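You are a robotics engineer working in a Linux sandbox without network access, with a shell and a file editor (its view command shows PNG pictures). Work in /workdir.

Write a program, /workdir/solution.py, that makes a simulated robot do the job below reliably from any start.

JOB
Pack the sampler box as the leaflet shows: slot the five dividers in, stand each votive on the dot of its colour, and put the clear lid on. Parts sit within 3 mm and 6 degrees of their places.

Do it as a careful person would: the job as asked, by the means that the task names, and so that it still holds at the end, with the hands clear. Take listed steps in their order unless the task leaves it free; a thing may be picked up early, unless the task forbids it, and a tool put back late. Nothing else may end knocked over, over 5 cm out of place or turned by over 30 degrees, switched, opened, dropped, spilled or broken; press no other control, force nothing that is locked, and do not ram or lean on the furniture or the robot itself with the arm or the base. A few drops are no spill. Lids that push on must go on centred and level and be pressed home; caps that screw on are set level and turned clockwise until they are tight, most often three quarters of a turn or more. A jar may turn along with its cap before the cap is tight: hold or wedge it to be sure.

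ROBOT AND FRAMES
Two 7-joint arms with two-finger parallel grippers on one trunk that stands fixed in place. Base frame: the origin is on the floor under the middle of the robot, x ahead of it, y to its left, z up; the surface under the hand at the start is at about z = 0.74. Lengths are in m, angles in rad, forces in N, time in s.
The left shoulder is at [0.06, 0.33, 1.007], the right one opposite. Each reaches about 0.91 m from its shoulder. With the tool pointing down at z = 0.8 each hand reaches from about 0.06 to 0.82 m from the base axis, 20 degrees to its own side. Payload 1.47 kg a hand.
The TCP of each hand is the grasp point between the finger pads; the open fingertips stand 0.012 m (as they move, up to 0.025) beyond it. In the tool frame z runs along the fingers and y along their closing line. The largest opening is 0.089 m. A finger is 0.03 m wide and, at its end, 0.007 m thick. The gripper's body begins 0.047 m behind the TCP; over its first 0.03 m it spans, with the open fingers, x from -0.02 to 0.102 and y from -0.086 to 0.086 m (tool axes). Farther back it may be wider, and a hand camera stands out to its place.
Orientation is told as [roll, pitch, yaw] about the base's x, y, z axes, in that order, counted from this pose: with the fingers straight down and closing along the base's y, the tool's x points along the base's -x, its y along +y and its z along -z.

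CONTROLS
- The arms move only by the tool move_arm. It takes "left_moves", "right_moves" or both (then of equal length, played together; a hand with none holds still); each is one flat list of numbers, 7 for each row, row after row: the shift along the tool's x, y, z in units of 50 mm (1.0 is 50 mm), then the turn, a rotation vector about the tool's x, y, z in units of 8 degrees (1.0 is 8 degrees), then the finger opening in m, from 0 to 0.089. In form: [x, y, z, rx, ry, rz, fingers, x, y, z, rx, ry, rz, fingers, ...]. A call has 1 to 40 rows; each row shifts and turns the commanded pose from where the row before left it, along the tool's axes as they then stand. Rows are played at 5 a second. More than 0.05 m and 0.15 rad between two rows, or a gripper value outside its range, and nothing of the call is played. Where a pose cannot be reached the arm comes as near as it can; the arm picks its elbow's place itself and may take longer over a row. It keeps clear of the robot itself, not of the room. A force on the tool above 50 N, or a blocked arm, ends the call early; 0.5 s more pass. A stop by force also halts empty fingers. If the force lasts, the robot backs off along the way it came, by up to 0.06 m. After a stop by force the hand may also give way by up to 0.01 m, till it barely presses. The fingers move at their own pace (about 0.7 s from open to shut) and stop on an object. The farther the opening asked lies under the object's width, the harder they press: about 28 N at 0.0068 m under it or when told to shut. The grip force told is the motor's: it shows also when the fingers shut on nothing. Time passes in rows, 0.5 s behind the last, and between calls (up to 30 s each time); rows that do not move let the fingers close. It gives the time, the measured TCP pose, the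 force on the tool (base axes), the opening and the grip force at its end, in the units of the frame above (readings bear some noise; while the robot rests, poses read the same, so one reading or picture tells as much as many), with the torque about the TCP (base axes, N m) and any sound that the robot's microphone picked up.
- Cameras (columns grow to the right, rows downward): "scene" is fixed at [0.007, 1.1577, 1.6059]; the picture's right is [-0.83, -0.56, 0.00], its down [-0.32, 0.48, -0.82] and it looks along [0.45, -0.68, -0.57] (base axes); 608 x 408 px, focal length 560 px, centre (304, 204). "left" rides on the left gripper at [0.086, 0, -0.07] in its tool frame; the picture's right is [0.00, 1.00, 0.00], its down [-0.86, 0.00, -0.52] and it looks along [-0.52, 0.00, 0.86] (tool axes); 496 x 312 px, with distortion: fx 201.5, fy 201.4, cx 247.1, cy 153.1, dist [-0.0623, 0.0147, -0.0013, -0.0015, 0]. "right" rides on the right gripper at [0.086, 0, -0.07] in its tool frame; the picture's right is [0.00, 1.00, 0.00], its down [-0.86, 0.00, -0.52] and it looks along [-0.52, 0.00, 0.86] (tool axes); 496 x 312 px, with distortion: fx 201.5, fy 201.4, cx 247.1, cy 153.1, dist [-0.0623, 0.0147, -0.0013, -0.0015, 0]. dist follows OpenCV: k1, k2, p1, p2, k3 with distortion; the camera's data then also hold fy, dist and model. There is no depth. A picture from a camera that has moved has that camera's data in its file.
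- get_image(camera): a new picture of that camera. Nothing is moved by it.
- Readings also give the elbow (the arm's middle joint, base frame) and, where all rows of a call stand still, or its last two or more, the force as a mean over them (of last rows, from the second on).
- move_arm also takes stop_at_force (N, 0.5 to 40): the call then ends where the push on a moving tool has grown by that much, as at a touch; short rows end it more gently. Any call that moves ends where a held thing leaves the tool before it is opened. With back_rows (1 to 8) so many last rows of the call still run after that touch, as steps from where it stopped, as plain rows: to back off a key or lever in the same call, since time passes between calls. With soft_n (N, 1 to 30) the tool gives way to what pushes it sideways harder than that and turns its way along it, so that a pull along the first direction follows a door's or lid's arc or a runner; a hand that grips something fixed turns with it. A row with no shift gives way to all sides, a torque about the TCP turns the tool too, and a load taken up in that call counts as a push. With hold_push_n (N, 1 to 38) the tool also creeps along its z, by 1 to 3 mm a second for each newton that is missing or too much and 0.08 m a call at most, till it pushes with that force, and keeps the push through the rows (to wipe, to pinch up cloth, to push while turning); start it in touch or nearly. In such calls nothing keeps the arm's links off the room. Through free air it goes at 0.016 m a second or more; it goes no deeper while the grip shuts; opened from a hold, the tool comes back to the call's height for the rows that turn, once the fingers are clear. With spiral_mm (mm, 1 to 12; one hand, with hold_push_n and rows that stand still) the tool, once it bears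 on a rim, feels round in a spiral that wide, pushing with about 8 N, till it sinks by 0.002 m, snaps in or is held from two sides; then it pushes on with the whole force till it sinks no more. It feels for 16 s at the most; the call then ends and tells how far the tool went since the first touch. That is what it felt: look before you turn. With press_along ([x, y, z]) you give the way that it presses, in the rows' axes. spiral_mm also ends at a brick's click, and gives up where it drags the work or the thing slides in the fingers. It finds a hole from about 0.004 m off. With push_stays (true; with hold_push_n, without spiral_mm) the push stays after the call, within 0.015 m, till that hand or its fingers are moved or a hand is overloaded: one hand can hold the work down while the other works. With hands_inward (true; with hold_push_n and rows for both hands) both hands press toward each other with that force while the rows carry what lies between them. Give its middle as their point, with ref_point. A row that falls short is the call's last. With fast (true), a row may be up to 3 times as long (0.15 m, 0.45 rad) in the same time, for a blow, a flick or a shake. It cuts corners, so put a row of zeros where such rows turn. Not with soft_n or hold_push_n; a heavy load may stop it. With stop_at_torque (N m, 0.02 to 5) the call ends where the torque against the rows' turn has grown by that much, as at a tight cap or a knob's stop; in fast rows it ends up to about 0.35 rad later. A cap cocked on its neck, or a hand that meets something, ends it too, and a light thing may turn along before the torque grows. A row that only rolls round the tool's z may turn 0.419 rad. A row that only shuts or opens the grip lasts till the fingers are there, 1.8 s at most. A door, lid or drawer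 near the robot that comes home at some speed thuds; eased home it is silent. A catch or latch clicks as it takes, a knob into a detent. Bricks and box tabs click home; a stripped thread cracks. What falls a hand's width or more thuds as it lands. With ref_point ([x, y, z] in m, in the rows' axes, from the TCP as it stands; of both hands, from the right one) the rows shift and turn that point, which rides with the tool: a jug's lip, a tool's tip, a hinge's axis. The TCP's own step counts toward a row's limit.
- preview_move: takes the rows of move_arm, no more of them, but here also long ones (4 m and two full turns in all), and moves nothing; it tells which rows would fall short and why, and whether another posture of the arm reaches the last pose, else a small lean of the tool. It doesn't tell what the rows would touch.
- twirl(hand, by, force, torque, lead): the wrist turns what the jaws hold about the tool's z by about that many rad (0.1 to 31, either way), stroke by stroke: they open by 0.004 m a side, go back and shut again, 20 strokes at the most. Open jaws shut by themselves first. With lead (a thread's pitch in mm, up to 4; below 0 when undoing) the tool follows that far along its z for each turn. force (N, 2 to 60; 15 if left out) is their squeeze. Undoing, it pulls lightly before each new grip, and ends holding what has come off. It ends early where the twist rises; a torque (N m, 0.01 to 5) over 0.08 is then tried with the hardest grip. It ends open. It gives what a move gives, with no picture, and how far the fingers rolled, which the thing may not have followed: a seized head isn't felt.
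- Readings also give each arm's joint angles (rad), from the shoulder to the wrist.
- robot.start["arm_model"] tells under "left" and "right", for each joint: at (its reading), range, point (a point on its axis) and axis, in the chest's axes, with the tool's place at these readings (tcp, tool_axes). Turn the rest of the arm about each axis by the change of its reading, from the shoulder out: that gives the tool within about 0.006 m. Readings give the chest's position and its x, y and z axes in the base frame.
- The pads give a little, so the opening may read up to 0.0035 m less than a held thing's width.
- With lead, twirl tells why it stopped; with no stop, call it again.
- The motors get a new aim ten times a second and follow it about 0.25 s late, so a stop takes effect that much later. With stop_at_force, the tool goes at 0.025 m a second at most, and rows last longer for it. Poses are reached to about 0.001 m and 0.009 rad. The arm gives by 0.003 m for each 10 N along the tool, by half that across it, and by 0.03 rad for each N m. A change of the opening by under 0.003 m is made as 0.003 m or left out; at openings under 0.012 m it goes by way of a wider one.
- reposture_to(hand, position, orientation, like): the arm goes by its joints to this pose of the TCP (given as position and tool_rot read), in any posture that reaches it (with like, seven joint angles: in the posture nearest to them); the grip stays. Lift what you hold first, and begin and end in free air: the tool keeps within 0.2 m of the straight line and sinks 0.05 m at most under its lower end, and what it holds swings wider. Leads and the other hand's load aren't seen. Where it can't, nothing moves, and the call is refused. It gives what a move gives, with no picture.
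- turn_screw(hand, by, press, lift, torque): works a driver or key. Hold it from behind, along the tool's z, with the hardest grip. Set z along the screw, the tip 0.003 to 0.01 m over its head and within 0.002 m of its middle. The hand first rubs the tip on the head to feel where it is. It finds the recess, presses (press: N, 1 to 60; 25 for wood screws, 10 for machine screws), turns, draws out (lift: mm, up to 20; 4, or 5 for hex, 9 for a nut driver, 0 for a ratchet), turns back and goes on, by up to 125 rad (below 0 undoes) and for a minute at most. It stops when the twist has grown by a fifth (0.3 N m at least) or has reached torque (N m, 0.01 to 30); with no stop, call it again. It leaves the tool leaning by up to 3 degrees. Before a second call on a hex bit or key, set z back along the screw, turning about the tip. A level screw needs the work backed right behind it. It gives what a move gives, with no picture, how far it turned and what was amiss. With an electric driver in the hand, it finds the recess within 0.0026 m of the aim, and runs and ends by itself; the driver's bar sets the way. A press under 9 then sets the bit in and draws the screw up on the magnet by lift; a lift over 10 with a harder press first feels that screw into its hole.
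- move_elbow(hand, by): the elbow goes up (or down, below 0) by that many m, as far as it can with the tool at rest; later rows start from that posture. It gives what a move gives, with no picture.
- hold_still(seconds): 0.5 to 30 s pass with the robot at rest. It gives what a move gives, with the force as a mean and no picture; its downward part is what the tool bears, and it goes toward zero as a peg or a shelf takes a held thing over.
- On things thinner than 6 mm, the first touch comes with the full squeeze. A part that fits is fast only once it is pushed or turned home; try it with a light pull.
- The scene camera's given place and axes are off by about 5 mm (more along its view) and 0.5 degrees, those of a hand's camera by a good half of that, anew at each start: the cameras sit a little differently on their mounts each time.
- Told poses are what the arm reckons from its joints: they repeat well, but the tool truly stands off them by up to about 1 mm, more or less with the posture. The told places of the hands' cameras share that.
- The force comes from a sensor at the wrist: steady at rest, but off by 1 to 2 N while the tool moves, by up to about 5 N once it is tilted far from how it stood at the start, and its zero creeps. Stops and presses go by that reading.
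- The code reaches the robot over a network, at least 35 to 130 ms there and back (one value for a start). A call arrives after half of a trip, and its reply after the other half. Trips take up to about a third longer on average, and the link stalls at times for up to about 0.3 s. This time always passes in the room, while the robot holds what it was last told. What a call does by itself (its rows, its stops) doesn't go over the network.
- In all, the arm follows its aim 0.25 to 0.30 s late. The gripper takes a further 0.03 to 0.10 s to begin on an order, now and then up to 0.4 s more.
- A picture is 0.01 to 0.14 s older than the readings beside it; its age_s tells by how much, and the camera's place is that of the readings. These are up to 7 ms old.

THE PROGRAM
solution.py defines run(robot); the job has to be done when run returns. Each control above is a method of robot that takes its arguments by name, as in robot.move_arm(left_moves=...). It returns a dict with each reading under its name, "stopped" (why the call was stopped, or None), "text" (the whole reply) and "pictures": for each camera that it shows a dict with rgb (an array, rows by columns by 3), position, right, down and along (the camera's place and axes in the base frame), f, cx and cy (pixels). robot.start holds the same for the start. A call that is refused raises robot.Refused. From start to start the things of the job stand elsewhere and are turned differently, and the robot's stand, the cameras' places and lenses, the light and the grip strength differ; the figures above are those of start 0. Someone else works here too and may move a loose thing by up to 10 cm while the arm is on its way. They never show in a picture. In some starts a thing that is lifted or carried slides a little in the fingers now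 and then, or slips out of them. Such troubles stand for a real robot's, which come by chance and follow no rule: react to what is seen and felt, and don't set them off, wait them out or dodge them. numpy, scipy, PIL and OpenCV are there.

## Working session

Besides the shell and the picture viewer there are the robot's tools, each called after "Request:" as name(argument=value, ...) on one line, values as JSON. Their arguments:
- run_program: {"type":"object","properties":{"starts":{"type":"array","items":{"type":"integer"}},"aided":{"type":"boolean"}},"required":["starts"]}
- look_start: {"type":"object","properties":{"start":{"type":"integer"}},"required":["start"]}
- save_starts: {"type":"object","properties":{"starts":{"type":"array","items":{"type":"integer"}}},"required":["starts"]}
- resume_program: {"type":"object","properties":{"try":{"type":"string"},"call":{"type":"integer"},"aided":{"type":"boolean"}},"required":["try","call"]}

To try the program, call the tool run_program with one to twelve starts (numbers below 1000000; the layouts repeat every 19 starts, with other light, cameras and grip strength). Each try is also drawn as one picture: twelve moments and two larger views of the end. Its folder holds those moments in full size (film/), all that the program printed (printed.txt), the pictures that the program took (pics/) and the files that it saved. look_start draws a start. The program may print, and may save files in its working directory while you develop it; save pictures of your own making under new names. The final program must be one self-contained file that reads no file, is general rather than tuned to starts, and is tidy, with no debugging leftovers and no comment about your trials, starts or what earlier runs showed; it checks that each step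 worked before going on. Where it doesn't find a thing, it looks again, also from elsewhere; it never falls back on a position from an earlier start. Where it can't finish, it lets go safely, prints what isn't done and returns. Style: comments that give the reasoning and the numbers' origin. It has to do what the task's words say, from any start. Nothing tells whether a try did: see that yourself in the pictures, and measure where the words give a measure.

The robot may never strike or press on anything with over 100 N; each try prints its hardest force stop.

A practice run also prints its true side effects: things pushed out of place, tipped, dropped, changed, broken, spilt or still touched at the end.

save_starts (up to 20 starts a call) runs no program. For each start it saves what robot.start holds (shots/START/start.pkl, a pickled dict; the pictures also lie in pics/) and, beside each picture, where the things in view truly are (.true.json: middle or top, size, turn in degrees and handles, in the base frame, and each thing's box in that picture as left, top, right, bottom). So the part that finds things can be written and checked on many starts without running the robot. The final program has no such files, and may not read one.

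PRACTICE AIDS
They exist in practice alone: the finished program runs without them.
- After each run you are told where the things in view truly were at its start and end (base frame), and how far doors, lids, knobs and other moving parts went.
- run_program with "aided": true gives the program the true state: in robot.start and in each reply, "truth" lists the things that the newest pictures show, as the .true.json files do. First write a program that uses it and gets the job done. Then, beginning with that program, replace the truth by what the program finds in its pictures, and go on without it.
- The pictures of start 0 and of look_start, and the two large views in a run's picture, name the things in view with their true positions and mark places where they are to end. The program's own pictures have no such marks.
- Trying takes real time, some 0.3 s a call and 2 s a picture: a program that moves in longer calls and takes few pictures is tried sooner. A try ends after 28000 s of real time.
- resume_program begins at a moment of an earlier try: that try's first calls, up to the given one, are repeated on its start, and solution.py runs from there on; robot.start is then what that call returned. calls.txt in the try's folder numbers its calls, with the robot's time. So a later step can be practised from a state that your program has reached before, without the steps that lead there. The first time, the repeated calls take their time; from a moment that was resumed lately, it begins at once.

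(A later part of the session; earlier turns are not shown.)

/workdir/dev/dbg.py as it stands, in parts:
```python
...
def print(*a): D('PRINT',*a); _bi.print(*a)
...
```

Request:
run_program(starts=[558,550,552,554,556,557,560,561,563,564,577,603])

```text
start 558: the program ran to its end; ended at 943 s after 443 calls; force stops 0; side effects: none; picture: runs/054_start558/film.png
truly, at the start (base frame, m): sampler box middle [0.584, 0.034, 0.757], turned -176.0 degrees; long divider middle [0.669, -0.223, 0.762], turned -90.0 degrees; long divider middle [0.638, -0.223, 0.762], turned -90.0 degrees; short divider middle [0.607, -0.223, 0.762], turned -90.0 degrees; short divider middle [0.576, -0.223, 0.762], turned -90.0 degrees; short divider middle [0.545, -0.223, 0.762], turned -90.0 degrees; votive middle [0.627, 0.37, 0.773], turned -90.0 degrees; votive middle [0.694, 0.236, 0.773], turned -90.0 degrees; votive middle [0.56, 0.303, 0.773], turned -90.0 degrees; votive middle [0.694, 0.37, 0.773], turned -90.0 degrees; votive middle [0.818, 0.232, 0.769], turned 0.0 degrees; votive middle [0.627, 0.303, 0.773], turned -90.0 degrees; votive middle [0.793, 0.327, 0.773], turned 38.0 degrees; votive middle [0.56, 0.236, 0.773], turned -90.0 degrees; votive middle [0.694, 0.303, 0.773], turned -90.0 degrees; votive middle [0.56, 0.37, 0.773], turned -90.0 degrees
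truly, at the end (base frame, m): sampler box middle [0.586, 0.034, 0.757], turned -176.0 degrees; long divider middle [0.584, 0.06, 0.761], turned 4.0 degrees; long divider middle [0.588, 0.008, 0.761], turned 4.0 degrees; short divider middle [0.637, 0.038, 0.761], turned -86.0 degrees; short divider middle [0.586, 0.034, 0.761], turned 94.0 degrees; short divider middle [0.534, 0.03, 0.761], turned 94.0 degrees; votive middle [0.667, -0.012, 0.772], turned -107.0 degrees; votive middle [0.557, 0.084, 0.772], turned -30.0 degrees; votive middle [0.564, -0.019, 0.772], turned -117.0 degrees; votive middle [0.66, 0.091, 0.772], turned -135.0 degrees; votive middle [0.664, 0.04, 0.772], turned -87.0 degrees; votive middle [0.561, 0.033, 0.772], turned 148.0 degrees; votive middle [0.612, 0.036, 0.772], turned -58.0 degrees; votive middle [0.508, 0.028, 0.772], turned -124.0 degrees; votive middle [0.513, -0.024, 0.772], turned -123.0 degrees; votive middle [0.609, 0.088, 0.772], turned -138.0 degrees
The box is packed and closed.

start 550: the program ran to its end; ended at 973 s after 475 calls; force stops 0; side effects: none; picture: runs/054_start550/film.png
truly, at the start (base frame, m): sampler box middle [0.656, -0.057, 0.757], turned 174.0 degrees; long divider middle [0.669, -0.323, 0.762], turned -90.0 degrees; long divider middle [0.638, -0.323, 0.762], turned -90.0 degrees; short divider middle [0.607, -0.323, 0.762], turned -90.0 degrees; short divider middle [0.576, -0.323, 0.762], turned -90.0 degrees; short divider middle [0.545, -0.323, 0.762], turned -90.0 degrees; votive middle [0.626, 0.27, 0.773], turned -90.0 degrees; votive middle [0.693, 0.136, 0.773], turned -90.0 degrees; votive middle [0.559, 0.203, 0.773], turned -90.0 degrees; votive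 middle [0.693, 0.27, 0.773], turned -90.0 degrees; votive middle [0.856, 0.316, 0.765], turned 62.0 degrees; votive middle [0.626, 0.203, 0.773], turned -90.0 degrees; votive middle [0.788, 0.142, 0.773], turned -4.0 degrees; votive middle [0.559, 0.136, 0.773], turned -90.0 degrees; votive middle [0.693, 0.203, 0.773], turned -90.0 degrees; votive middle [0.559, 0.27, 0.773], turned -90.0 degrees
truly, at the end (base frame, m): sampler box middle [0.657, -0.056, 0.757], turned 174.0 degrees; long divider middle [0.654, -0.082, 0.761], turned -6.0 degrees; long divider middle [0.66, -0.03, 0.761], turned -6.0 degrees; short divider middle [0.605, -0.051, 0.761], turned 84.0 degrees; short divider middle [0.657, -0.056, 0.761], turned 84.0 degrees; short divider middle [0.708, -0.062, 0.761], turned 84.0 degrees; votive middle [0.585, 0.004, 0.772], turned -113.0 degrees; votive middle [0.636, -0.002, 0.772], turned -99.0 degrees; votive middle [0.687, -0.007, 0.772], turned -93.0 degrees; votive middle [0.574, -0.099, 0.772], turned -48.0 degrees; votive middle [0.58, -0.047, 0.772], turned 95.0 degrees; votive middle [0.63, -0.053, 0.772], turned 143.0 degrees; votive middle [0.682, -0.059, 0.772], turned -43.0 degrees; votive middle [0.735, -0.063, 0.772], turned -60.0 degrees; votive middle [0.74, -0.013, 0.772], turned -87.0 degrees; votive middle [0.627, -0.105, 0.772], turned -102.0 degrees
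The box is packed and closed.

start 552: the program ran to its end; ended at 917 s after 435 calls; force stops 0; side effects: none; picture: runs/054_start552/film.png
truly, at the start (base frame, m): sampler box middle [0.512, -0.029, 0.757], turned -89.0 degrees; long divider middle [0.62, -0.321, 0.762], turned -92.0 degrees; long divider middle [0.589, -0.32, 0.762], turned -92.0 degrees; short divider middle [0.558, -0.319, 0.762], turned -92.0 degrees; short divider middle [0.527, -0.318, 0.762], turned -92.0 degrees; short divider middle [0.496, -0.317, 0.762], turned -92.0 degrees; votive middle [0.576, 0.27, 0.773], turned -90.0 degrees; votive middle [0.643, 0.136, 0.773], turned -90.0 degrees; votive middle [0.509, 0.203, 0.773], turned -90.0 degrees; votive middle [0.643, 0.27, 0.773], turned -90.0 degrees; votive middle [0.728, 0.161, 0.773], turned 20.0 degrees; votive middle [0.576, 0.203, 0.773], turned -90.0 degrees; votive middle [0.704, 0.367, 0.765], turned -161.0 degrees; votive middle [0.509, 0.136, 0.773], turned -90.0 degrees; votive middle [0.643, 0.203, 0.773], turned -90.0 degrees; votive middle [0.509, 0.27, 0.773], turned -90.0 degrees
truly, at the end (base frame, m): sampler box middle [0.513, -0.029, 0.757], turned -89.0 degrees; long divider middle [0.487, -0.03, 0.761], turned 91.0 degrees; long divider middle [0.539, -0.028, 0.761], turned 91.0 degrees; short divider middle [0.512, 0.023, 0.761], turned 1.0 degrees; short divider middle [0.513, -0.029, 0.761], turned 1.0 degrees; short divider middle [0.515, -0.081, 0.761], turned 2.0 degrees; votive middle [0.564, 0.049, 0.772], turned -129.0 degrees; votive middle [0.462, -0.057, 0.772], turned -114.0 degrees; votive middle [0.566, -0.054, 0.772], turned -127.0 degrees; votive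 middle [0.46, 0.047, 0.772], turned -125.0 degrees; votive middle [0.511, 0.049, 0.772], turned -9.0 degrees; votive middle [0.515, -0.056, 0.772], turned -117.0 degrees; votive middle [0.513, -0.004, 0.772], turned 153.0 degrees; votive middle [0.516, -0.107, 0.772], turned -102.0 degrees; votive middle [0.567, -0.106, 0.772], turned -117.0 degrees; votive middle [0.461, -0.004, 0.772], turned -123.0 degrees
slot in divider 2: the right arm: stopped in row 6 (right hand): the held thing left the tool; the commanded pose is now the measured one
The box is packed and closed.

start 554: the program ran to its end; ended at 792 s after 377 calls; force stops 0; side effects: none; picture: runs/054_start554/film.png
truly, at the start (base frame, m): sampler box middle [0.525, -0.091, 0.757], turned -88.0 degrees; long divider middle [0.619, -0.373, 0.762], turned -90.0 degrees; long divider middle [0.588, -0.373, 0.762], turned -90.0 degrees; short divider middle [0.557, -0.373, 0.762], turned -90.0 degrees; short divider middle [0.526, -0.373, 0.762], turned -90.0 degrees; short divider middle [0.495, -0.373, 0.762], turned -90.0 degrees; votive middle [0.577, 0.22, 0.773], turned -90.0 degrees; votive middle [0.648, 0.066, 0.773], turned -55.0 degrees; votive middle [0.51, 0.153, 0.773], turned -90.0 degrees; votive middle [0.644, 0.22, 0.773], turned -90.0 degrees; votive middle [0.711, 0.086, 0.773], turned -90.0 degrees; votive middle [0.577, 0.153, 0.773], turned -90.0 degrees; votive middle [0.585, 0.333, 0.765], turned 142.0 degrees; votive middle [0.51, 0.086, 0.773], turned -90.0 degrees; votive middle [0.644, 0.153, 0.773], turned -90.0 degrees; votive middle [0.51, 0.22, 0.773], turned -90.0 degrees
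truly, at the end (base frame, m): sampler box middle [0.526, -0.091, 0.757], turned -88.0 degrees; long divider middle [0.5, -0.092, 0.761], turned -88.0 degrees; long divider middle [0.552, -0.09, 0.761], turned -88.0 degrees; short divider middle [0.524, -0.039, 0.761], turned 2.0 degrees; short divider middle [0.525, -0.091, 0.761], turned 2.0 degrees; short divider middle [0.528, -0.144, 0.761], turned 2.0 degrees; votive middle [0.476, -0.171, 0.772], turned -117.0 degrees; votive middle [0.577, -0.064, 0.772], turned -82.0 degrees; votive middle [0.579, -0.115, 0.772], turned -123.0 degrees; votive middle [0.471, -0.015, 0.772], turned -123.0 degrees; votive middle [0.523, -0.014, 0.772], turned -111.0 degrees; votive middle [0.527, -0.118, 0.772], turned -115.0 degrees; votive middle [0.525, -0.065, 0.772], turned 101.0 degrees; votive middle [0.529, -0.169, 0.772], turned -96.0 degrees; votive middle [0.581, -0.167, 0.772], turned -111.0 degrees; votive middle [0.473, -0.067, 0.772], turned -30.0 degrees
The box is packed and closed.

start 556: the program ran to its end; ended at 943 s after 475 calls; force stops 0; side effects: none; picture: runs/054_start556/film.png
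truly, at the start (base frame, m): sampler box middle [0.546, 0.108, 0.757], turned 94.0 degrees; long divider middle [0.669, -0.173, 0.762], turned -90.0 degrees; long divider middle [0.638, -0.173, 0.762], turned -90.0 degrees; short divider middle [0.607, -0.173, 0.762], turned -90.0 degrees; short divider middle [0.576, -0.173, 0.762], turned -90.0 degrees; short divider middle [0.545, -0.173, 0.762], turned -90.0 degrees; votive middle [0.627, 0.42, 0.773], turned -90.0 degrees; votive middle [0.694, 0.286, 0.773], turned -90.0 degrees; votive middle [0.56, 0.353, 0.773], turned -90.0 degrees; votive middle [0.694, 0.42, 0.773], turned -90.0 degrees; votive middle [0.818, 0.275, 0.768], turned 21.0 degrees; votive middle [0.627, 0.353, 0.773], turned -90.0 degrees; votive middle [0.78, 0.525, 0.765], turned 152.0 degrees; votive middle [0.56, 0.286, 0.773], turned -90.0 degrees; votive middle [0.694, 0.353, 0.773], turned -90.0 degrees; votive middle [0.56, 0.42, 0.773], turned -90.0 degrees
truly, at the end (base frame, m): sampler box middle [0.547, 0.108, 0.757], turned 94.0 degrees; long divider middle [0.521, 0.106, 0.761], turned 94.0 degrees; long divider middle [0.573, 0.11, 0.761], turned 94.0 degrees; short divider middle [0.544, 0.16, 0.761], turned 4.0 degrees; short divider middle [0.547, 0.108, 0.761], turned 4.0 degrees; short divider middle [0.551, 0.056, 0.761], turned 4.0 degrees; votive middle [0.594, 0.19, 0.772], turned -145.0 degrees; votive middle [0.498, 0.078, 0.772], turned -27.0 degrees; votive middle [0.599, 0.086, 0.772], turned -144.0 degrees; votive middle [0.491, 0.182, 0.772], turned -45.0 degrees; votive middle [0.541, 0.186, 0.772], turned 82.0 degrees; votive middle [0.549, 0.082, 0.772], turned -130.0 degrees; votive middle [0.546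, 0.134, 0.772], turned -157.0 degrees; votive middle [0.553, 0.031, 0.772], turned -107.0 degrees; votive middle [0.604, 0.035, 0.772], turned -117.0 degrees; votive middle [0.494, 0.131, 0.772], turned -144.0 degrees
The box is packed and closed.

start 557: the program ran to its end; ended at 871 s after 428 calls; force stops 0; side effects: none; picture: runs/054_start557/film.png
truly, at the start (base frame, m): sampler box middle [0.626, 0.035, 0.757], turned -94.0 degrees; long divider middle [0.67, -0.228, 0.762], turned -90.0 degrees; long divider middle [0.639, -0.228, 0.762], turned -90.0 degrees; short divider middle [0.608, -0.228, 0.762], turned -90.0 degrees; short divider middle [0.577, -0.228, 0.762], turned -90.0 degrees; short divider middle [0.546, -0.228, 0.762], turned -90.0 degrees; votive middle [0.627, 0.37, 0.773], turned -90.0 degrees; votive middle [0.694, 0.236, 0.773], turned -90.0 degrees; votive middle [0.56, 0.303, 0.773], turned -90.0 degrees; votive middle [0.694, 0.37, 0.773], turned -90.0 degrees; votive middle [0.779, 0.24, 0.773], turned -116.0 degrees; votive middle [0.627, 0.303, 0.773], turned -90.0 degrees; votive middle [0.818, 0.473, 0.765], turned 143.0 degrees; votive middle [0.56, 0.236, 0.773], turned -90.0 degrees; votive middle [0.694, 0.303, 0.773], turned -90.0 degrees; votive middle [0.56, 0.37, 0.773], turned -90.0 degrees
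truly, at the end (base frame, m): sampler box middle [0.626, 0.034, 0.757], turned -94.0 degrees; long divider middle [0.6, 0.036, 0.761], turned 86.0 degrees; long divider middle [0.652, 0.033, 0.761], turned 86.0 degrees; short divider middle [0.629, 0.086, 0.761], turned -4.0 degrees; short divider middle [0.626, 0.034, 0.761], turned -4.0 degrees; short divider middle [0.623, -0.017, 0.761], turned -4.0 degrees; votive middle [0.569, -0.041, 0.772], turned -126.0 degrees; votive middle [0.68, 0.057, 0.772], turned -135.0 degrees; votive middle [0.677, 0.006, 0.772], turned -130.0 degrees; votive middle [0.579, 0.115, 0.772], turned -51.0 degrees; votive middle [0.621, -0.045, 0.772], turned -119.0 degrees; votive middle [0.624, 0.009, 0.772], turned -138.0 degrees; votive middle [0.629, 0.06, 0.772], turned 81.0 degrees; votive middle [0.632, 0.112, 0.772], turned -138.0 degrees; votive middle [0.674, -0.047, 0.772], turned -129.0 degrees; votive middle [0.575, 0.064, 0.772], turned -144.0 degrees
stand votive 5 (purple) on its dot: the fingers did not find the part
The box is packed and closed.

start 560: the program ran to its end; ended at 831 s after 409 calls; force stops 0; side effects: none; picture: runs/054_start560/film.png
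truly, at the start (base frame, m): sampler box middle [0.58, -0.055, 0.757], turned 163.0 degrees; long divider middle [0.62, -0.364, 0.762], turned -102.0 degrees; long divider middle [0.589, -0.357, 0.762], turned -102.0 degrees; short divider middle [0.559, -0.351, 0.762], turned -102.0 degrees; short divider middle [0.529, -0.344, 0.762], turned -102.0 degrees; short divider middle [0.498, -0.338, 0.762], turned -102.0 degrees; votive middle [0.576, 0.27, 0.773], turned -90.0 degrees; votive middle [0.697, 0.348, 0.765], turned 74.0 degrees; votive middle [0.509, 0.203, 0.773], turned -90.0 degrees; votive middle [0.643, 0.27, 0.773], turned -90.0 degrees; votive middle [0.71, 0.136, 0.773], turned -90.0 degrees; votive middle [0.576, 0.203, 0.773], turned -90.0 degrees; votive middle [0.857, 0.299, 0.765], turned 168.0 degrees; votive middle [0.509, 0.136, 0.773], turned -90.0 degrees; votive middle [0.643, 0.203, 0.773], turned -90.0 degrees; votive middle [0.509, 0.27, 0.773], turned -90.0 degrees
truly, at the end (base frame, m): sampler box middle [0.581, -0.055, 0.757], turned 163.0 degrees; long divider middle [0.573, -0.079, 0.761], turned -17.0 degrees; long divider middle [0.588, -0.03, 0.761], turned -17.0 degrees; short divider middle [0.531, -0.04, 0.761], turned 73.0 degrees; short divider middle [0.581, -0.054, 0.761], turned 73.0 degrees; short divider middle [0.631, -0.07, 0.761], turned 73.0 degrees; votive middle [0.522, 0.017, 0.772], turned -114.0 degrees; votive middle [0.59, -0.112, 0.772], turned 99.0 degrees; votive middle [0.621, -0.012, 0.772], turned -96.0 degrees; votive middle [0.491, -0.082, 0.772], turned -147.0 degrees; votive middle [0.655, -0.078, 0.772], turned -150.0 degrees; votive middle [0.606, -0.062, 0.772], turned -138.0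 degrees; votive middle [0.556, -0.048, 0.772], turned 159.0 degrees; votive middle [0.506, -0.032, 0.772], turned -129.0 degrees; votive middle [0.669, -0.028, 0.772], turned -108.0 degrees; votive middle [0.54, -0.097, 0.772], turned -54.0 degrees
The box is packed and closed.

start 561: the program ran to its end; ended at 787 s after 392 calls; force stops 0; side effects: none; picture: runs/054_start561/film.png
truly, at the start (base frame, m): sampler box middle [0.522, -0.132, 0.757], turned 3.0 degrees; long divider middle [0.619, -0.373, 0.762], turned -90.0 degrees; long divider middle [0.588, -0.373, 0.762], turned -90.0 degrees; short divider middle [0.557, -0.373, 0.762], turned -90.0 degrees; short divider middle [0.526, -0.373, 0.762], turned -90.0 degrees; short divider middle [0.495, -0.373, 0.762], turned -90.0 degrees; votive middle [0.576, 0.22, 0.773], turned -90.0 degrees; votive middle [0.643, 0.086, 0.773], turned -90.0 degrees; votive middle [0.509, 0.153, 0.773], turned -90.0 degrees; votive middle [0.643, 0.22, 0.773], turned -90.0 degrees; votive middle [0.701, 0.068, 0.773], turned 90.0 degrees; votive middle [0.576, 0.153, 0.773], turned -90.0 degrees; votive middle [0.87, 0.295, 0.765], turned 122.0 degrees; votive middle [0.509, 0.086, 0.773], turned -90.0 degrees; votive middle [0.643, 0.153, 0.773], turned -90.0 degrees; votive middle [0.509, 0.22, 0.773], turned -90.0 degrees
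truly, at the end (base frame, m): sampler box middle [0.521, -0.132, 0.757], turned 3.0 degrees; long divider middle [0.52, -0.106, 0.761], turned 3.0 degrees; long divider middle [0.523, -0.157, 0.761], turned 3.0 degrees; short divider middle [0.574, -0.129, 0.761], turned -87.0 degrees; short divider middle [0.522, -0.132, 0.761], turned -87.0 degrees; short divider middle [0.47, -0.134, 0.761], turned -87.0 degrees; votive middle [0.442, -0.084, 0.772], turned -126.0 degrees; votive middle [0.55, -0.183, 0.772], turned -66.0 degrees; votive middle [0.499, -0.185, 0.772], turned -96.0 degrees; votive middle [0.597, -0.077, 0.772], turned -120.0 degrees; votive middle [0.599, -0.129, 0.772], turned 75.0 degrees; votive middle [0.496, -0.133, 0.772], turned -108.0 degrees; votive middle [0.548, -0.132, 0.772], turned -56.0 degrees; votive middle [0.443, -0.136, 0.772], turned -111.0 degrees; votive middle [0.446, -0.188, 0.772], turned -129.0 degrees; votive middle [0.546, -0.078, 0.772], turned 150.0 degrees
The box is packed and closed.

start 563: the program ran to its end; ended at 921 s after 460 calls; force stops 0; side effects: none; picture: runs/054_start563/film.png
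truly, at the start (base frame, m): sampler box middle [0.596, -0.088, 0.757], turned -10.0 degrees; long divider middle [0.669, -0.373, 0.762], turned -90.0 degrees; long divider middle [0.638, -0.373, 0.762], turned -90.0 degrees; short divider middle [0.607, -0.373, 0.762], turned -90.0 degrees; short divider middle [0.576, -0.373, 0.762], turned -90.0 degrees; short divider middle [0.545, -0.373, 0.762], turned -90.0 degrees; votive middle [0.626, 0.22, 0.773], turned -90.0 degrees; votive middle [0.732, 0.073, 0.773], turned 5.0 degrees; votive middle [0.559, 0.153, 0.773], turned -90.0 degrees; votive middle [0.693, 0.22, 0.773], turned -90.0 degrees; votive middle [0.877, 0.268, 0.765], turned 13.0 degrees; votive middle [0.626, 0.153, 0.773], turned -90.0 degrees; votive middle [0.769, 0.335, 0.765], turned 81.0 degrees; votive middle [0.559, 0.086, 0.773], turned -90.0 degrees; votive middle [0.693, 0.153, 0.773], turned -90.0 degrees; votive middle [0.559, 0.22, 0.773], turned -90.0 degrees
truly, at the end (base frame, m): sampler box middle [0.599, -0.088, 0.757], turned -10.0 degrees; long divider middle [0.595, -0.114, 0.761], turned -10.0 degrees; long divider middle [0.604, -0.062, 0.761], turned -10.0 degrees; short divider middle [0.548, -0.079, 0.761], turned 80.0 degrees; short divider middle [0.599, -0.088, 0.761], turned 80.0 degrees; short divider middle [0.651, -0.097, 0.761], turned 80.0 degrees; votive middle [0.532, -0.024, 0.772], turned -102.0 degrees; votive middle [0.615, -0.144, 0.772], turned -16.0 degrees; votive middle [0.635, -0.041, 0.772], turned -105.0 degrees; votive middle [0.515, -0.125, 0.772], turned -44.0 degrees; votive middle [0.523, -0.075, 0.772], turned 94.0 degrees; votive middle [0.626, -0.092, 0.772], turned -39.0 degrees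; votive middle [0.575, -0.083, 0.772], turned 117.0 degrees; votive middle [0.677, -0.101, 0.772], turned -90.0 degrees; votive middle [0.685, -0.049, 0.772], turned -99.0 degrees; votive middle [0.565, -0.134, 0.772], turned -18.0 degrees
stand votive 3 (yellow) on its dot: the fingers did not find the part
The box is packed and closed.

start 564: the program ran to its end; ended at 789 s after 386 calls; force stops 0; side effects: none; picture: runs/054_start564/film.png
truly, at the start (base frame, m): sampler box middle [0.497, 0.058, 0.757], turned 163.0 degrees; long divider middle [0.619, -0.223, 0.762], turned -90.0 degrees; long divider middle [0.588, -0.223, 0.762], turned -90.0 degrees; short divider middle [0.557, -0.223, 0.762], turned -90.0 degrees; short divider middle [0.526, -0.223, 0.762], turned -90.0 degrees; short divider middle [0.495, -0.223, 0.762], turned -90.0 degrees; votive middle [0.576, 0.37, 0.773], turned -90.0 degrees; votive middle [0.643, 0.236, 0.773], turned -90.0 degrees; votive middle [0.509, 0.303, 0.773], turned -90.0 degrees; votive middle [0.643, 0.37, 0.773], turned -90.0 degrees; votive middle [0.726, 0.22, 0.773], turned 131.0 degrees; votive middle [0.576, 0.303, 0.773], turned -90.0 degrees; votive middle [0.654, 0.455, 0.765], turned 70.0 degrees; votive middle [0.509, 0.236, 0.773], turned -90.0 degrees; votive middle [0.643, 0.303, 0.773], turned -90.0 degrees; votive middle [0.509, 0.37, 0.773], turned -90.0 degrees
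truly, at the end (base frame, m): sampler box middle [0.499, 0.058, 0.757], turned 163.0 degrees; long divider middle [0.492, 0.034, 0.761], turned -17.0 degrees; long divider middle [0.506, 0.083, 0.761], turned -17.0 degrees; short divider middle [0.449, 0.074, 0.761], turned 73.0 degrees; short divider middle [0.499, 0.059, 0.761], turned 73.0 degrees; short divider middle [0.549, 0.044, 0.761], turned 73.0 degrees; votive middle [0.44, 0.13, 0.772], turned -120.0 degrees; votive middle [0.51, 0.001, 0.772], turned -141.0 degrees; votive middle [0.539, 0.101, 0.772], turned -111.0 degrees; votive middle [0.409, 0.031, 0.772], turned -157.0 degrees; votive middle [0.425, 0.081, 0.772], turned -70.0 degrees; votive middle [0.524, 0.052, 0.772], turned -60.0 degrees; votive middle [0.475, 0.066, 0.772], turned 83.0 degrees; votive middle [0.573, 0.036, 0.772], turned -144.0 degrees; votive middle [0.588, 0.086, 0.772], turned -111.0 degrees; votive middle [0.46, 0.016, 0.772], turned 27.0 degrees
The box is packed and closed.

start 577: the program ran to its end; ended at 871 s after 407 calls; force stops 0; side effects: none; picture: runs/054_start577/film.png
truly, at the start (base frame, m): sampler box middle [0.584, 0.034, 0.757], turned -176.0 degrees; long divider middle [0.669, -0.223, 0.762], turned -90.0 degrees; long divider middle [0.638, -0.223, 0.762], turned -90.0 degrees; short divider middle [0.607, -0.223, 0.762], turned -90.0 degrees; short divider middle [0.576, -0.223, 0.762], turned -90.0 degrees; short divider middle [0.545, -0.223, 0.762], turned -90.0 degrees; votive middle [0.627, 0.37, 0.773], turned -90.0 degrees; votive middle [0.694, 0.236, 0.773], turned -90.0 degrees; votive middle [0.56, 0.303, 0.773], turned -90.0 degrees; votive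 middle [0.694, 0.37, 0.773], turned -90.0 degrees; votive middle [0.818, 0.232, 0.769], turned 0.0 degrees; votive middle [0.627, 0.303, 0.773], turned -90.0 degrees; votive middle [0.793, 0.327, 0.773], turned 38.0 degrees; votive middle [0.56, 0.236, 0.773], turned -90.0 degrees; votive middle [0.694, 0.303, 0.773], turned -90.0 degrees; votive middle [0.56, 0.37, 0.773], turned -90.0 degrees
truly, at the end (base frame, m): sampler box middle [0.584, 0.034, 0.757], turned -176.0 degrees; long divider middle [0.582, 0.061, 0.761], turned 4.0 degrees; long divider middle [0.585, 0.009, 0.761], turned 4.0 degrees; short divider middle [0.635, 0.039, 0.761], turned -86.0 degrees; short divider middle [0.584, 0.035, 0.761], turned 94.0 degrees; short divider middle [0.532, 0.031, 0.761], turned 94.0 degrees; votive middle [0.665, -0.013, 0.772], turned -118.0 degrees; votive middle [0.555, 0.085, 0.772], turned -101.0 degrees; votive middle [0.562, -0.02, 0.772], turned -105.0 degrees; votive middle [0.657, 0.092, 0.772], turned 129.0 degrees; votive middle [0.661, 0.039, 0.772], turned -98.0 degrees; votive middle [0.558, 0.032, 0.772], turned -126.0 degrees; votive middle [0.608, 0.035, 0.772], turned -95.0 degrees; votive middle [0.505, 0.029, 0.772], turned -127.0 degrees; votive middle [0.509, -0.023, 0.772], turned -108.0 degrees; votive middle [0.605, 0.087, 0.772], turned 135.0 degrees
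The box is packed and closed.

start 603: the program ran to its end; ended at 949 s after 452 calls; force stops 0; side effects: none; picture: runs/054_start603/film.png
truly, at the start (base frame, m): sampler box middle [0.612, -0.098, 0.757], turned -81.0 degrees; long divider middle [0.719, -0.373, 0.762], turned -90.0 degrees; long divider middle [0.688, -0.373, 0.762], turned -90.0 degrees; short divider middle [0.657, -0.373, 0.762], turned -90.0 degrees; short divider middle [0.626, -0.373, 0.762], turned -90.0 degrees; short divider middle [0.595, -0.373, 0.762], turned -90.0 degrees; votive middle [0.676, 0.22, 0.773], turned -90.0 degrees; votive middle [0.904, 0.276, 0.765], turned 71.0 degrees; votive middle [0.609, 0.153, 0.773], turned -90.0 degrees; votive middle [0.743, 0.22, 0.773], turned -90.0 degrees; votive middle [0.76, 0.059, 0.773], turned 158.0 degrees; votive middle [0.676, 0.153, 0.773], turned -90.0 degrees; votive middle [0.654, 0.34, 0.765], turned 9.0 degrees; votive middle [0.609, 0.086, 0.773], turned -90.0 degrees; votive middle [0.743, 0.153, 0.773], turned -90.0 degrees; votive middle [0.609, 0.22, 0.773], turned -90.0 degrees
truly, at the end (base frame, m): sampler box middle [0.614, -0.097, 0.757], turned -81.0 degrees; long divider middle [0.588, -0.101, 0.761], turned 99.0 degrees; long divider middle [0.64, -0.093, 0.761], turned 99.0 degrees; short divider middle [0.606, -0.046, 0.761], turned 9.0 degrees; short divider middle [0.614, -0.097, 0.761], turned 9.0 degrees; short divider middle [0.622, -0.149, 0.761], turned 8.0 degrees; votive middle [0.574, -0.181, 0.772], turned -108.0 degrees; votive middle [0.566, -0.132, 0.772], turned -18.0 degrees; votive middle [0.669, -0.116, 0.772], turned -90.0 degrees; votive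 middle [0.677, -0.165, 0.772], turned -129.0 degrees; votive middle [0.602, -0.02, 0.772], turned 143.0 degrees; votive middle [0.618, -0.123, 0.772], turned -111.0 degrees; votive middle [0.61, -0.071, 0.772], turned 63.0 degrees; votive middle [0.625, -0.174, 0.772], turned -108.0 degrees; votive middle [0.551, -0.027, 0.772], turned -92.0 degrees; votive middle [0.559, -0.079, 0.772], turned -24.0 degrees
stand votive 1 (blue) on its dot: the fingers met something on the way down
The box is packed and closed.
```

```bash
cd /workdir; md5sum solution.py dev/final_v4.py; python3 - <<'E'
import glob,cv2,numpy as np
T={
558:((586,34,-176),[(584,60,4),(588,8,4),(637,38,-86),(586,34,94),(534,30,94)],[(667,-12),(557,84),(564,-19),(660,91),(664,40),(561,33),(612,36),(508,28),(513,-24),(609,88)]),
550:((657,-56,174),[(654,-82,-6),(660,-30,-6),(605,-51,84),(657,-56,84),(708,-62,84)],[(585,4),(636,-2),(687,-7),(574,-99),(580,-47),(630,-53),(682,-59),(735,-63),(740,-13),(627,-105)]),
552:((513,-29,-89),[(487,-30,91),(539,-28,91),(512,23,1),(513,-29,1),(515,-81,2)],[(564,49),(462,-57),(566,-54),(460,47),(511,49),(515,-56),(513,-4),(516,-107),(567,-106),(461,-4)]),
554:((526,-91,-88),[(500,-92,-88),(552,-90,-88),(524,-39,2),(525,-91,2),(528,-144,2)],[(476,-171),(577,-64),(579,-115),(471,-15),(523,-14),(527,-118),(525,-65),(529,-169),(581,-167),(473,-67)]),
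556:((547,108,94),[(521,106,94),(573,110,94),(544,160,4),(547,108,4),(551,56,4)],[(594,190),(498,78),(599,86),(491,182),(541,186),(549,82),(546,134),(553,31),(604,35),(494,131)]),
557:((626,34,-94),[(600,36,86),(652,33,86),(629,86,-4),(626,34,-4),(623,-17,-4)],[(569,-41),(680,57),(677,6),(579,115),(621,-45),(624,9),(629,60),(632,112),(674,-47),(575,64)]),
560:((581,-55,163),[(573,-79,-17),(588,-30,-17),(531,-40,73),(581,-54,73),(631,-70,73)],[(522,17),(590,-112),(621,-12),(491,-82),(655,-78),(606,-62),(556,-48),(506,-32),(669,-28),(540,-97)]),
561:((521,-132,3),[(520,-106,3),(523,-157,3),(574,-129,-87),(522,-132,-87),(470,-134,-87)],[(442,-84),(550,-183),(499,-185),(597,-77),(599,-129),(496,-133),(548,-132),(443,-136),(446,-188),(546,-78)]),
563:((599,-88,-10),[(595,-114,-10),(604,-62,-10),(548,-79,80),(599,-88,80),(651,-97,80)],[(532,-24),(615,-144),(635,-41),(515,-125),(523,-75),(626,-92),(575,-83),(677,-101),(685,-49),(565,-134)]),
564:((499,58,163),[(492,34,-17),(506,83,-17),(449,74,73),(499,59,73),(549,44,73)],[(440,130),(510,1),(539,101),(409,31),(425,81),(524,52),(475,66),(573,36),(588,86),(460,16)]),
577:((584,34,-176),[(582,61,4),(585,9,4),(635,39,-86),(584,35,94),(532,31,94)],[(665,-13),(555,85),(562,-20),(657,92),(661,39),(558,32),(608,35),(505,29),(509,-23),(605,87)]),
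603:((614,-97,-81),[(588,-101,99),(640,-93,99),(606,-46,9),(614,-97,9),(622,-149,8)],[(574,-181),(566,-132),(669,-116),(677,-165),(602,-20),(618,-123),(610,-71),(625,-174),(551,-27),(559,-79)])}
cells=np.array([((i-1.5)*52,(j-1)*52) for i in range(4) for j in range(3)]); slots=np.array([(0,-26),(0,26),(-52,0),(0,0),(52,0)])
for s,(b,ds,vs) in T.items():
    a=np.radians(b[2]); R=np.array([[np.cos(a),-np.sin(a)],[np.sin(a),np.cos(a)]])
    f=lambda P,G:max(np.linalg.norm(G-(np.array(p[:2])-b[:2])@R,axis=1).min() for p in P)
    print(s,'dividers %.1f mm'%f(ds,slots),'turn',max(abs((d[2]-b[2]+45)%90-45) for d in ds),'votives %.1f mm'%f(vs,cells))
ims=[]
for d in sorted(glob.glob('runs/054_start*')):
    f=sorted(glob.glob(d+'/pics/*_[lr]*.png'))[-1]
    im=cv2.imread(f)[0:260,40:460].copy(); cv2.putText(im,d[5:],(5,20),0,0.6,(0,0,255),2); ims.append(im)
cv2.imwrite('v/ends54.png',np.vstack([np.hstack(ims[i:i+4]) for i in range(0,12,4)]))
E
for s in 552 557 563 603; do echo; echo $s; awk '{printf "%s:%s ", $1, substr($4,1,1)}' runs/054_start$s/calls.txt | cut -c1-100; done; grep -n -i "start [0-9]\|run [0-9]\|debug\|trial\|open(" solution.py | head
```

```text
c71e869f2b34b9d330dc495d0a186957  solution.py
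c71e869f2b34b9d330dc495d0a186957  dev/final_v4.py
558 dividers 0.9 mm turn 0 votives 1.4 mm
550 dividers 0.9 mm turn 0 votives 1.3 mm
552 dividers 1.1 mm turn 1 votives 1.8 mm
554 dividers 1.0 mm turn 0 votives 1.0 mm
556 dividers 0.6 mm turn 0 votives 1.7 mm
557 dividers 1.1 mm turn 0 votives 1.8 mm
560 dividers 1.0 mm turn 0 votives 1.8 mm
561 dividers 1.2 mm turn 0 votives 1.9 mm
563 dividers 0.8 mm turn 0 votives 2.0 mm
564 dividers 1.2 mm turn 0 votives 1.6 mm
577 dividers 1.6 mm turn 0 votives 2.1 mm
603 dividers 0.7 mm turn 1 votives 1.5 mm

552
1:r 2:r 3:m 4:g 5:m 6:r 7:m 8:m 9:g 10:m 11:m 12:g 13:m 14:m 15:g 16:m 17:g 18:m 19:m 20:g 21:m 22:g

557
1:r 2:r 3:m 4:g 5:m 6:m 7:g 8:m 9:g 10:m 11:m 12:g 13:m 14:g 15:m 16:m 17:m 18:g 19:m 20:g 21:m 22:g

563
1:r 2:r 3:m 4:g 5:m 6:r 7:m 8:m 9:g 10:m 11:g 12:m 13:m 14:g 15:m 16:g 17:m 18:g 19:m 20:g 21:m 22:g

603
1:r 2:r 3:m 4:g 5:m 6:r 7:m 8:m 9:g 10:m 11:g 12:m 13:m 14:g 15:m 16:m 17:g 18:m 19:r 20:m 21:g 22:m
```

View /workdir/v/ends54.png

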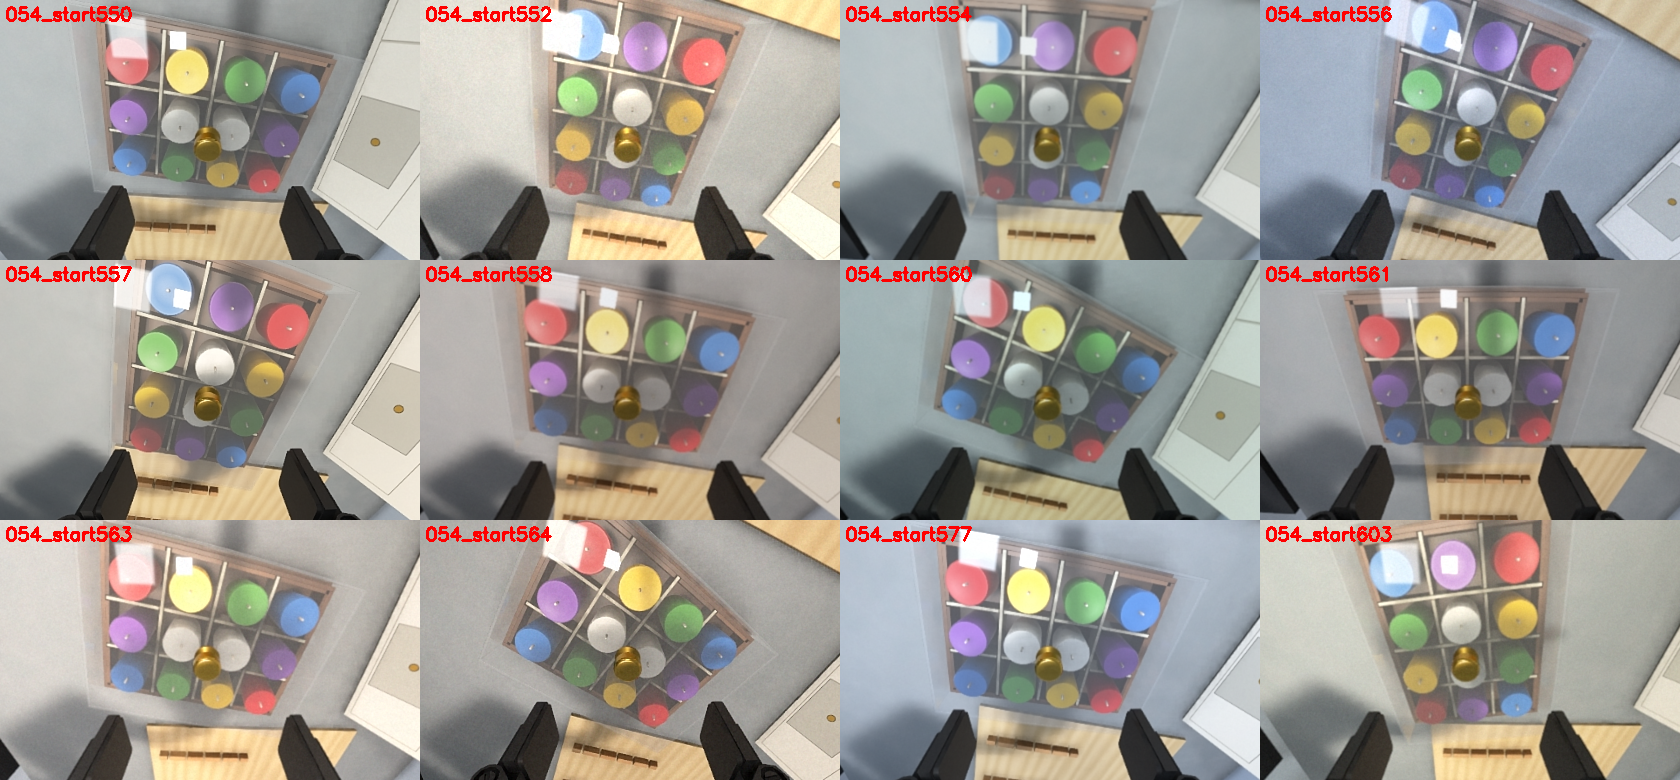

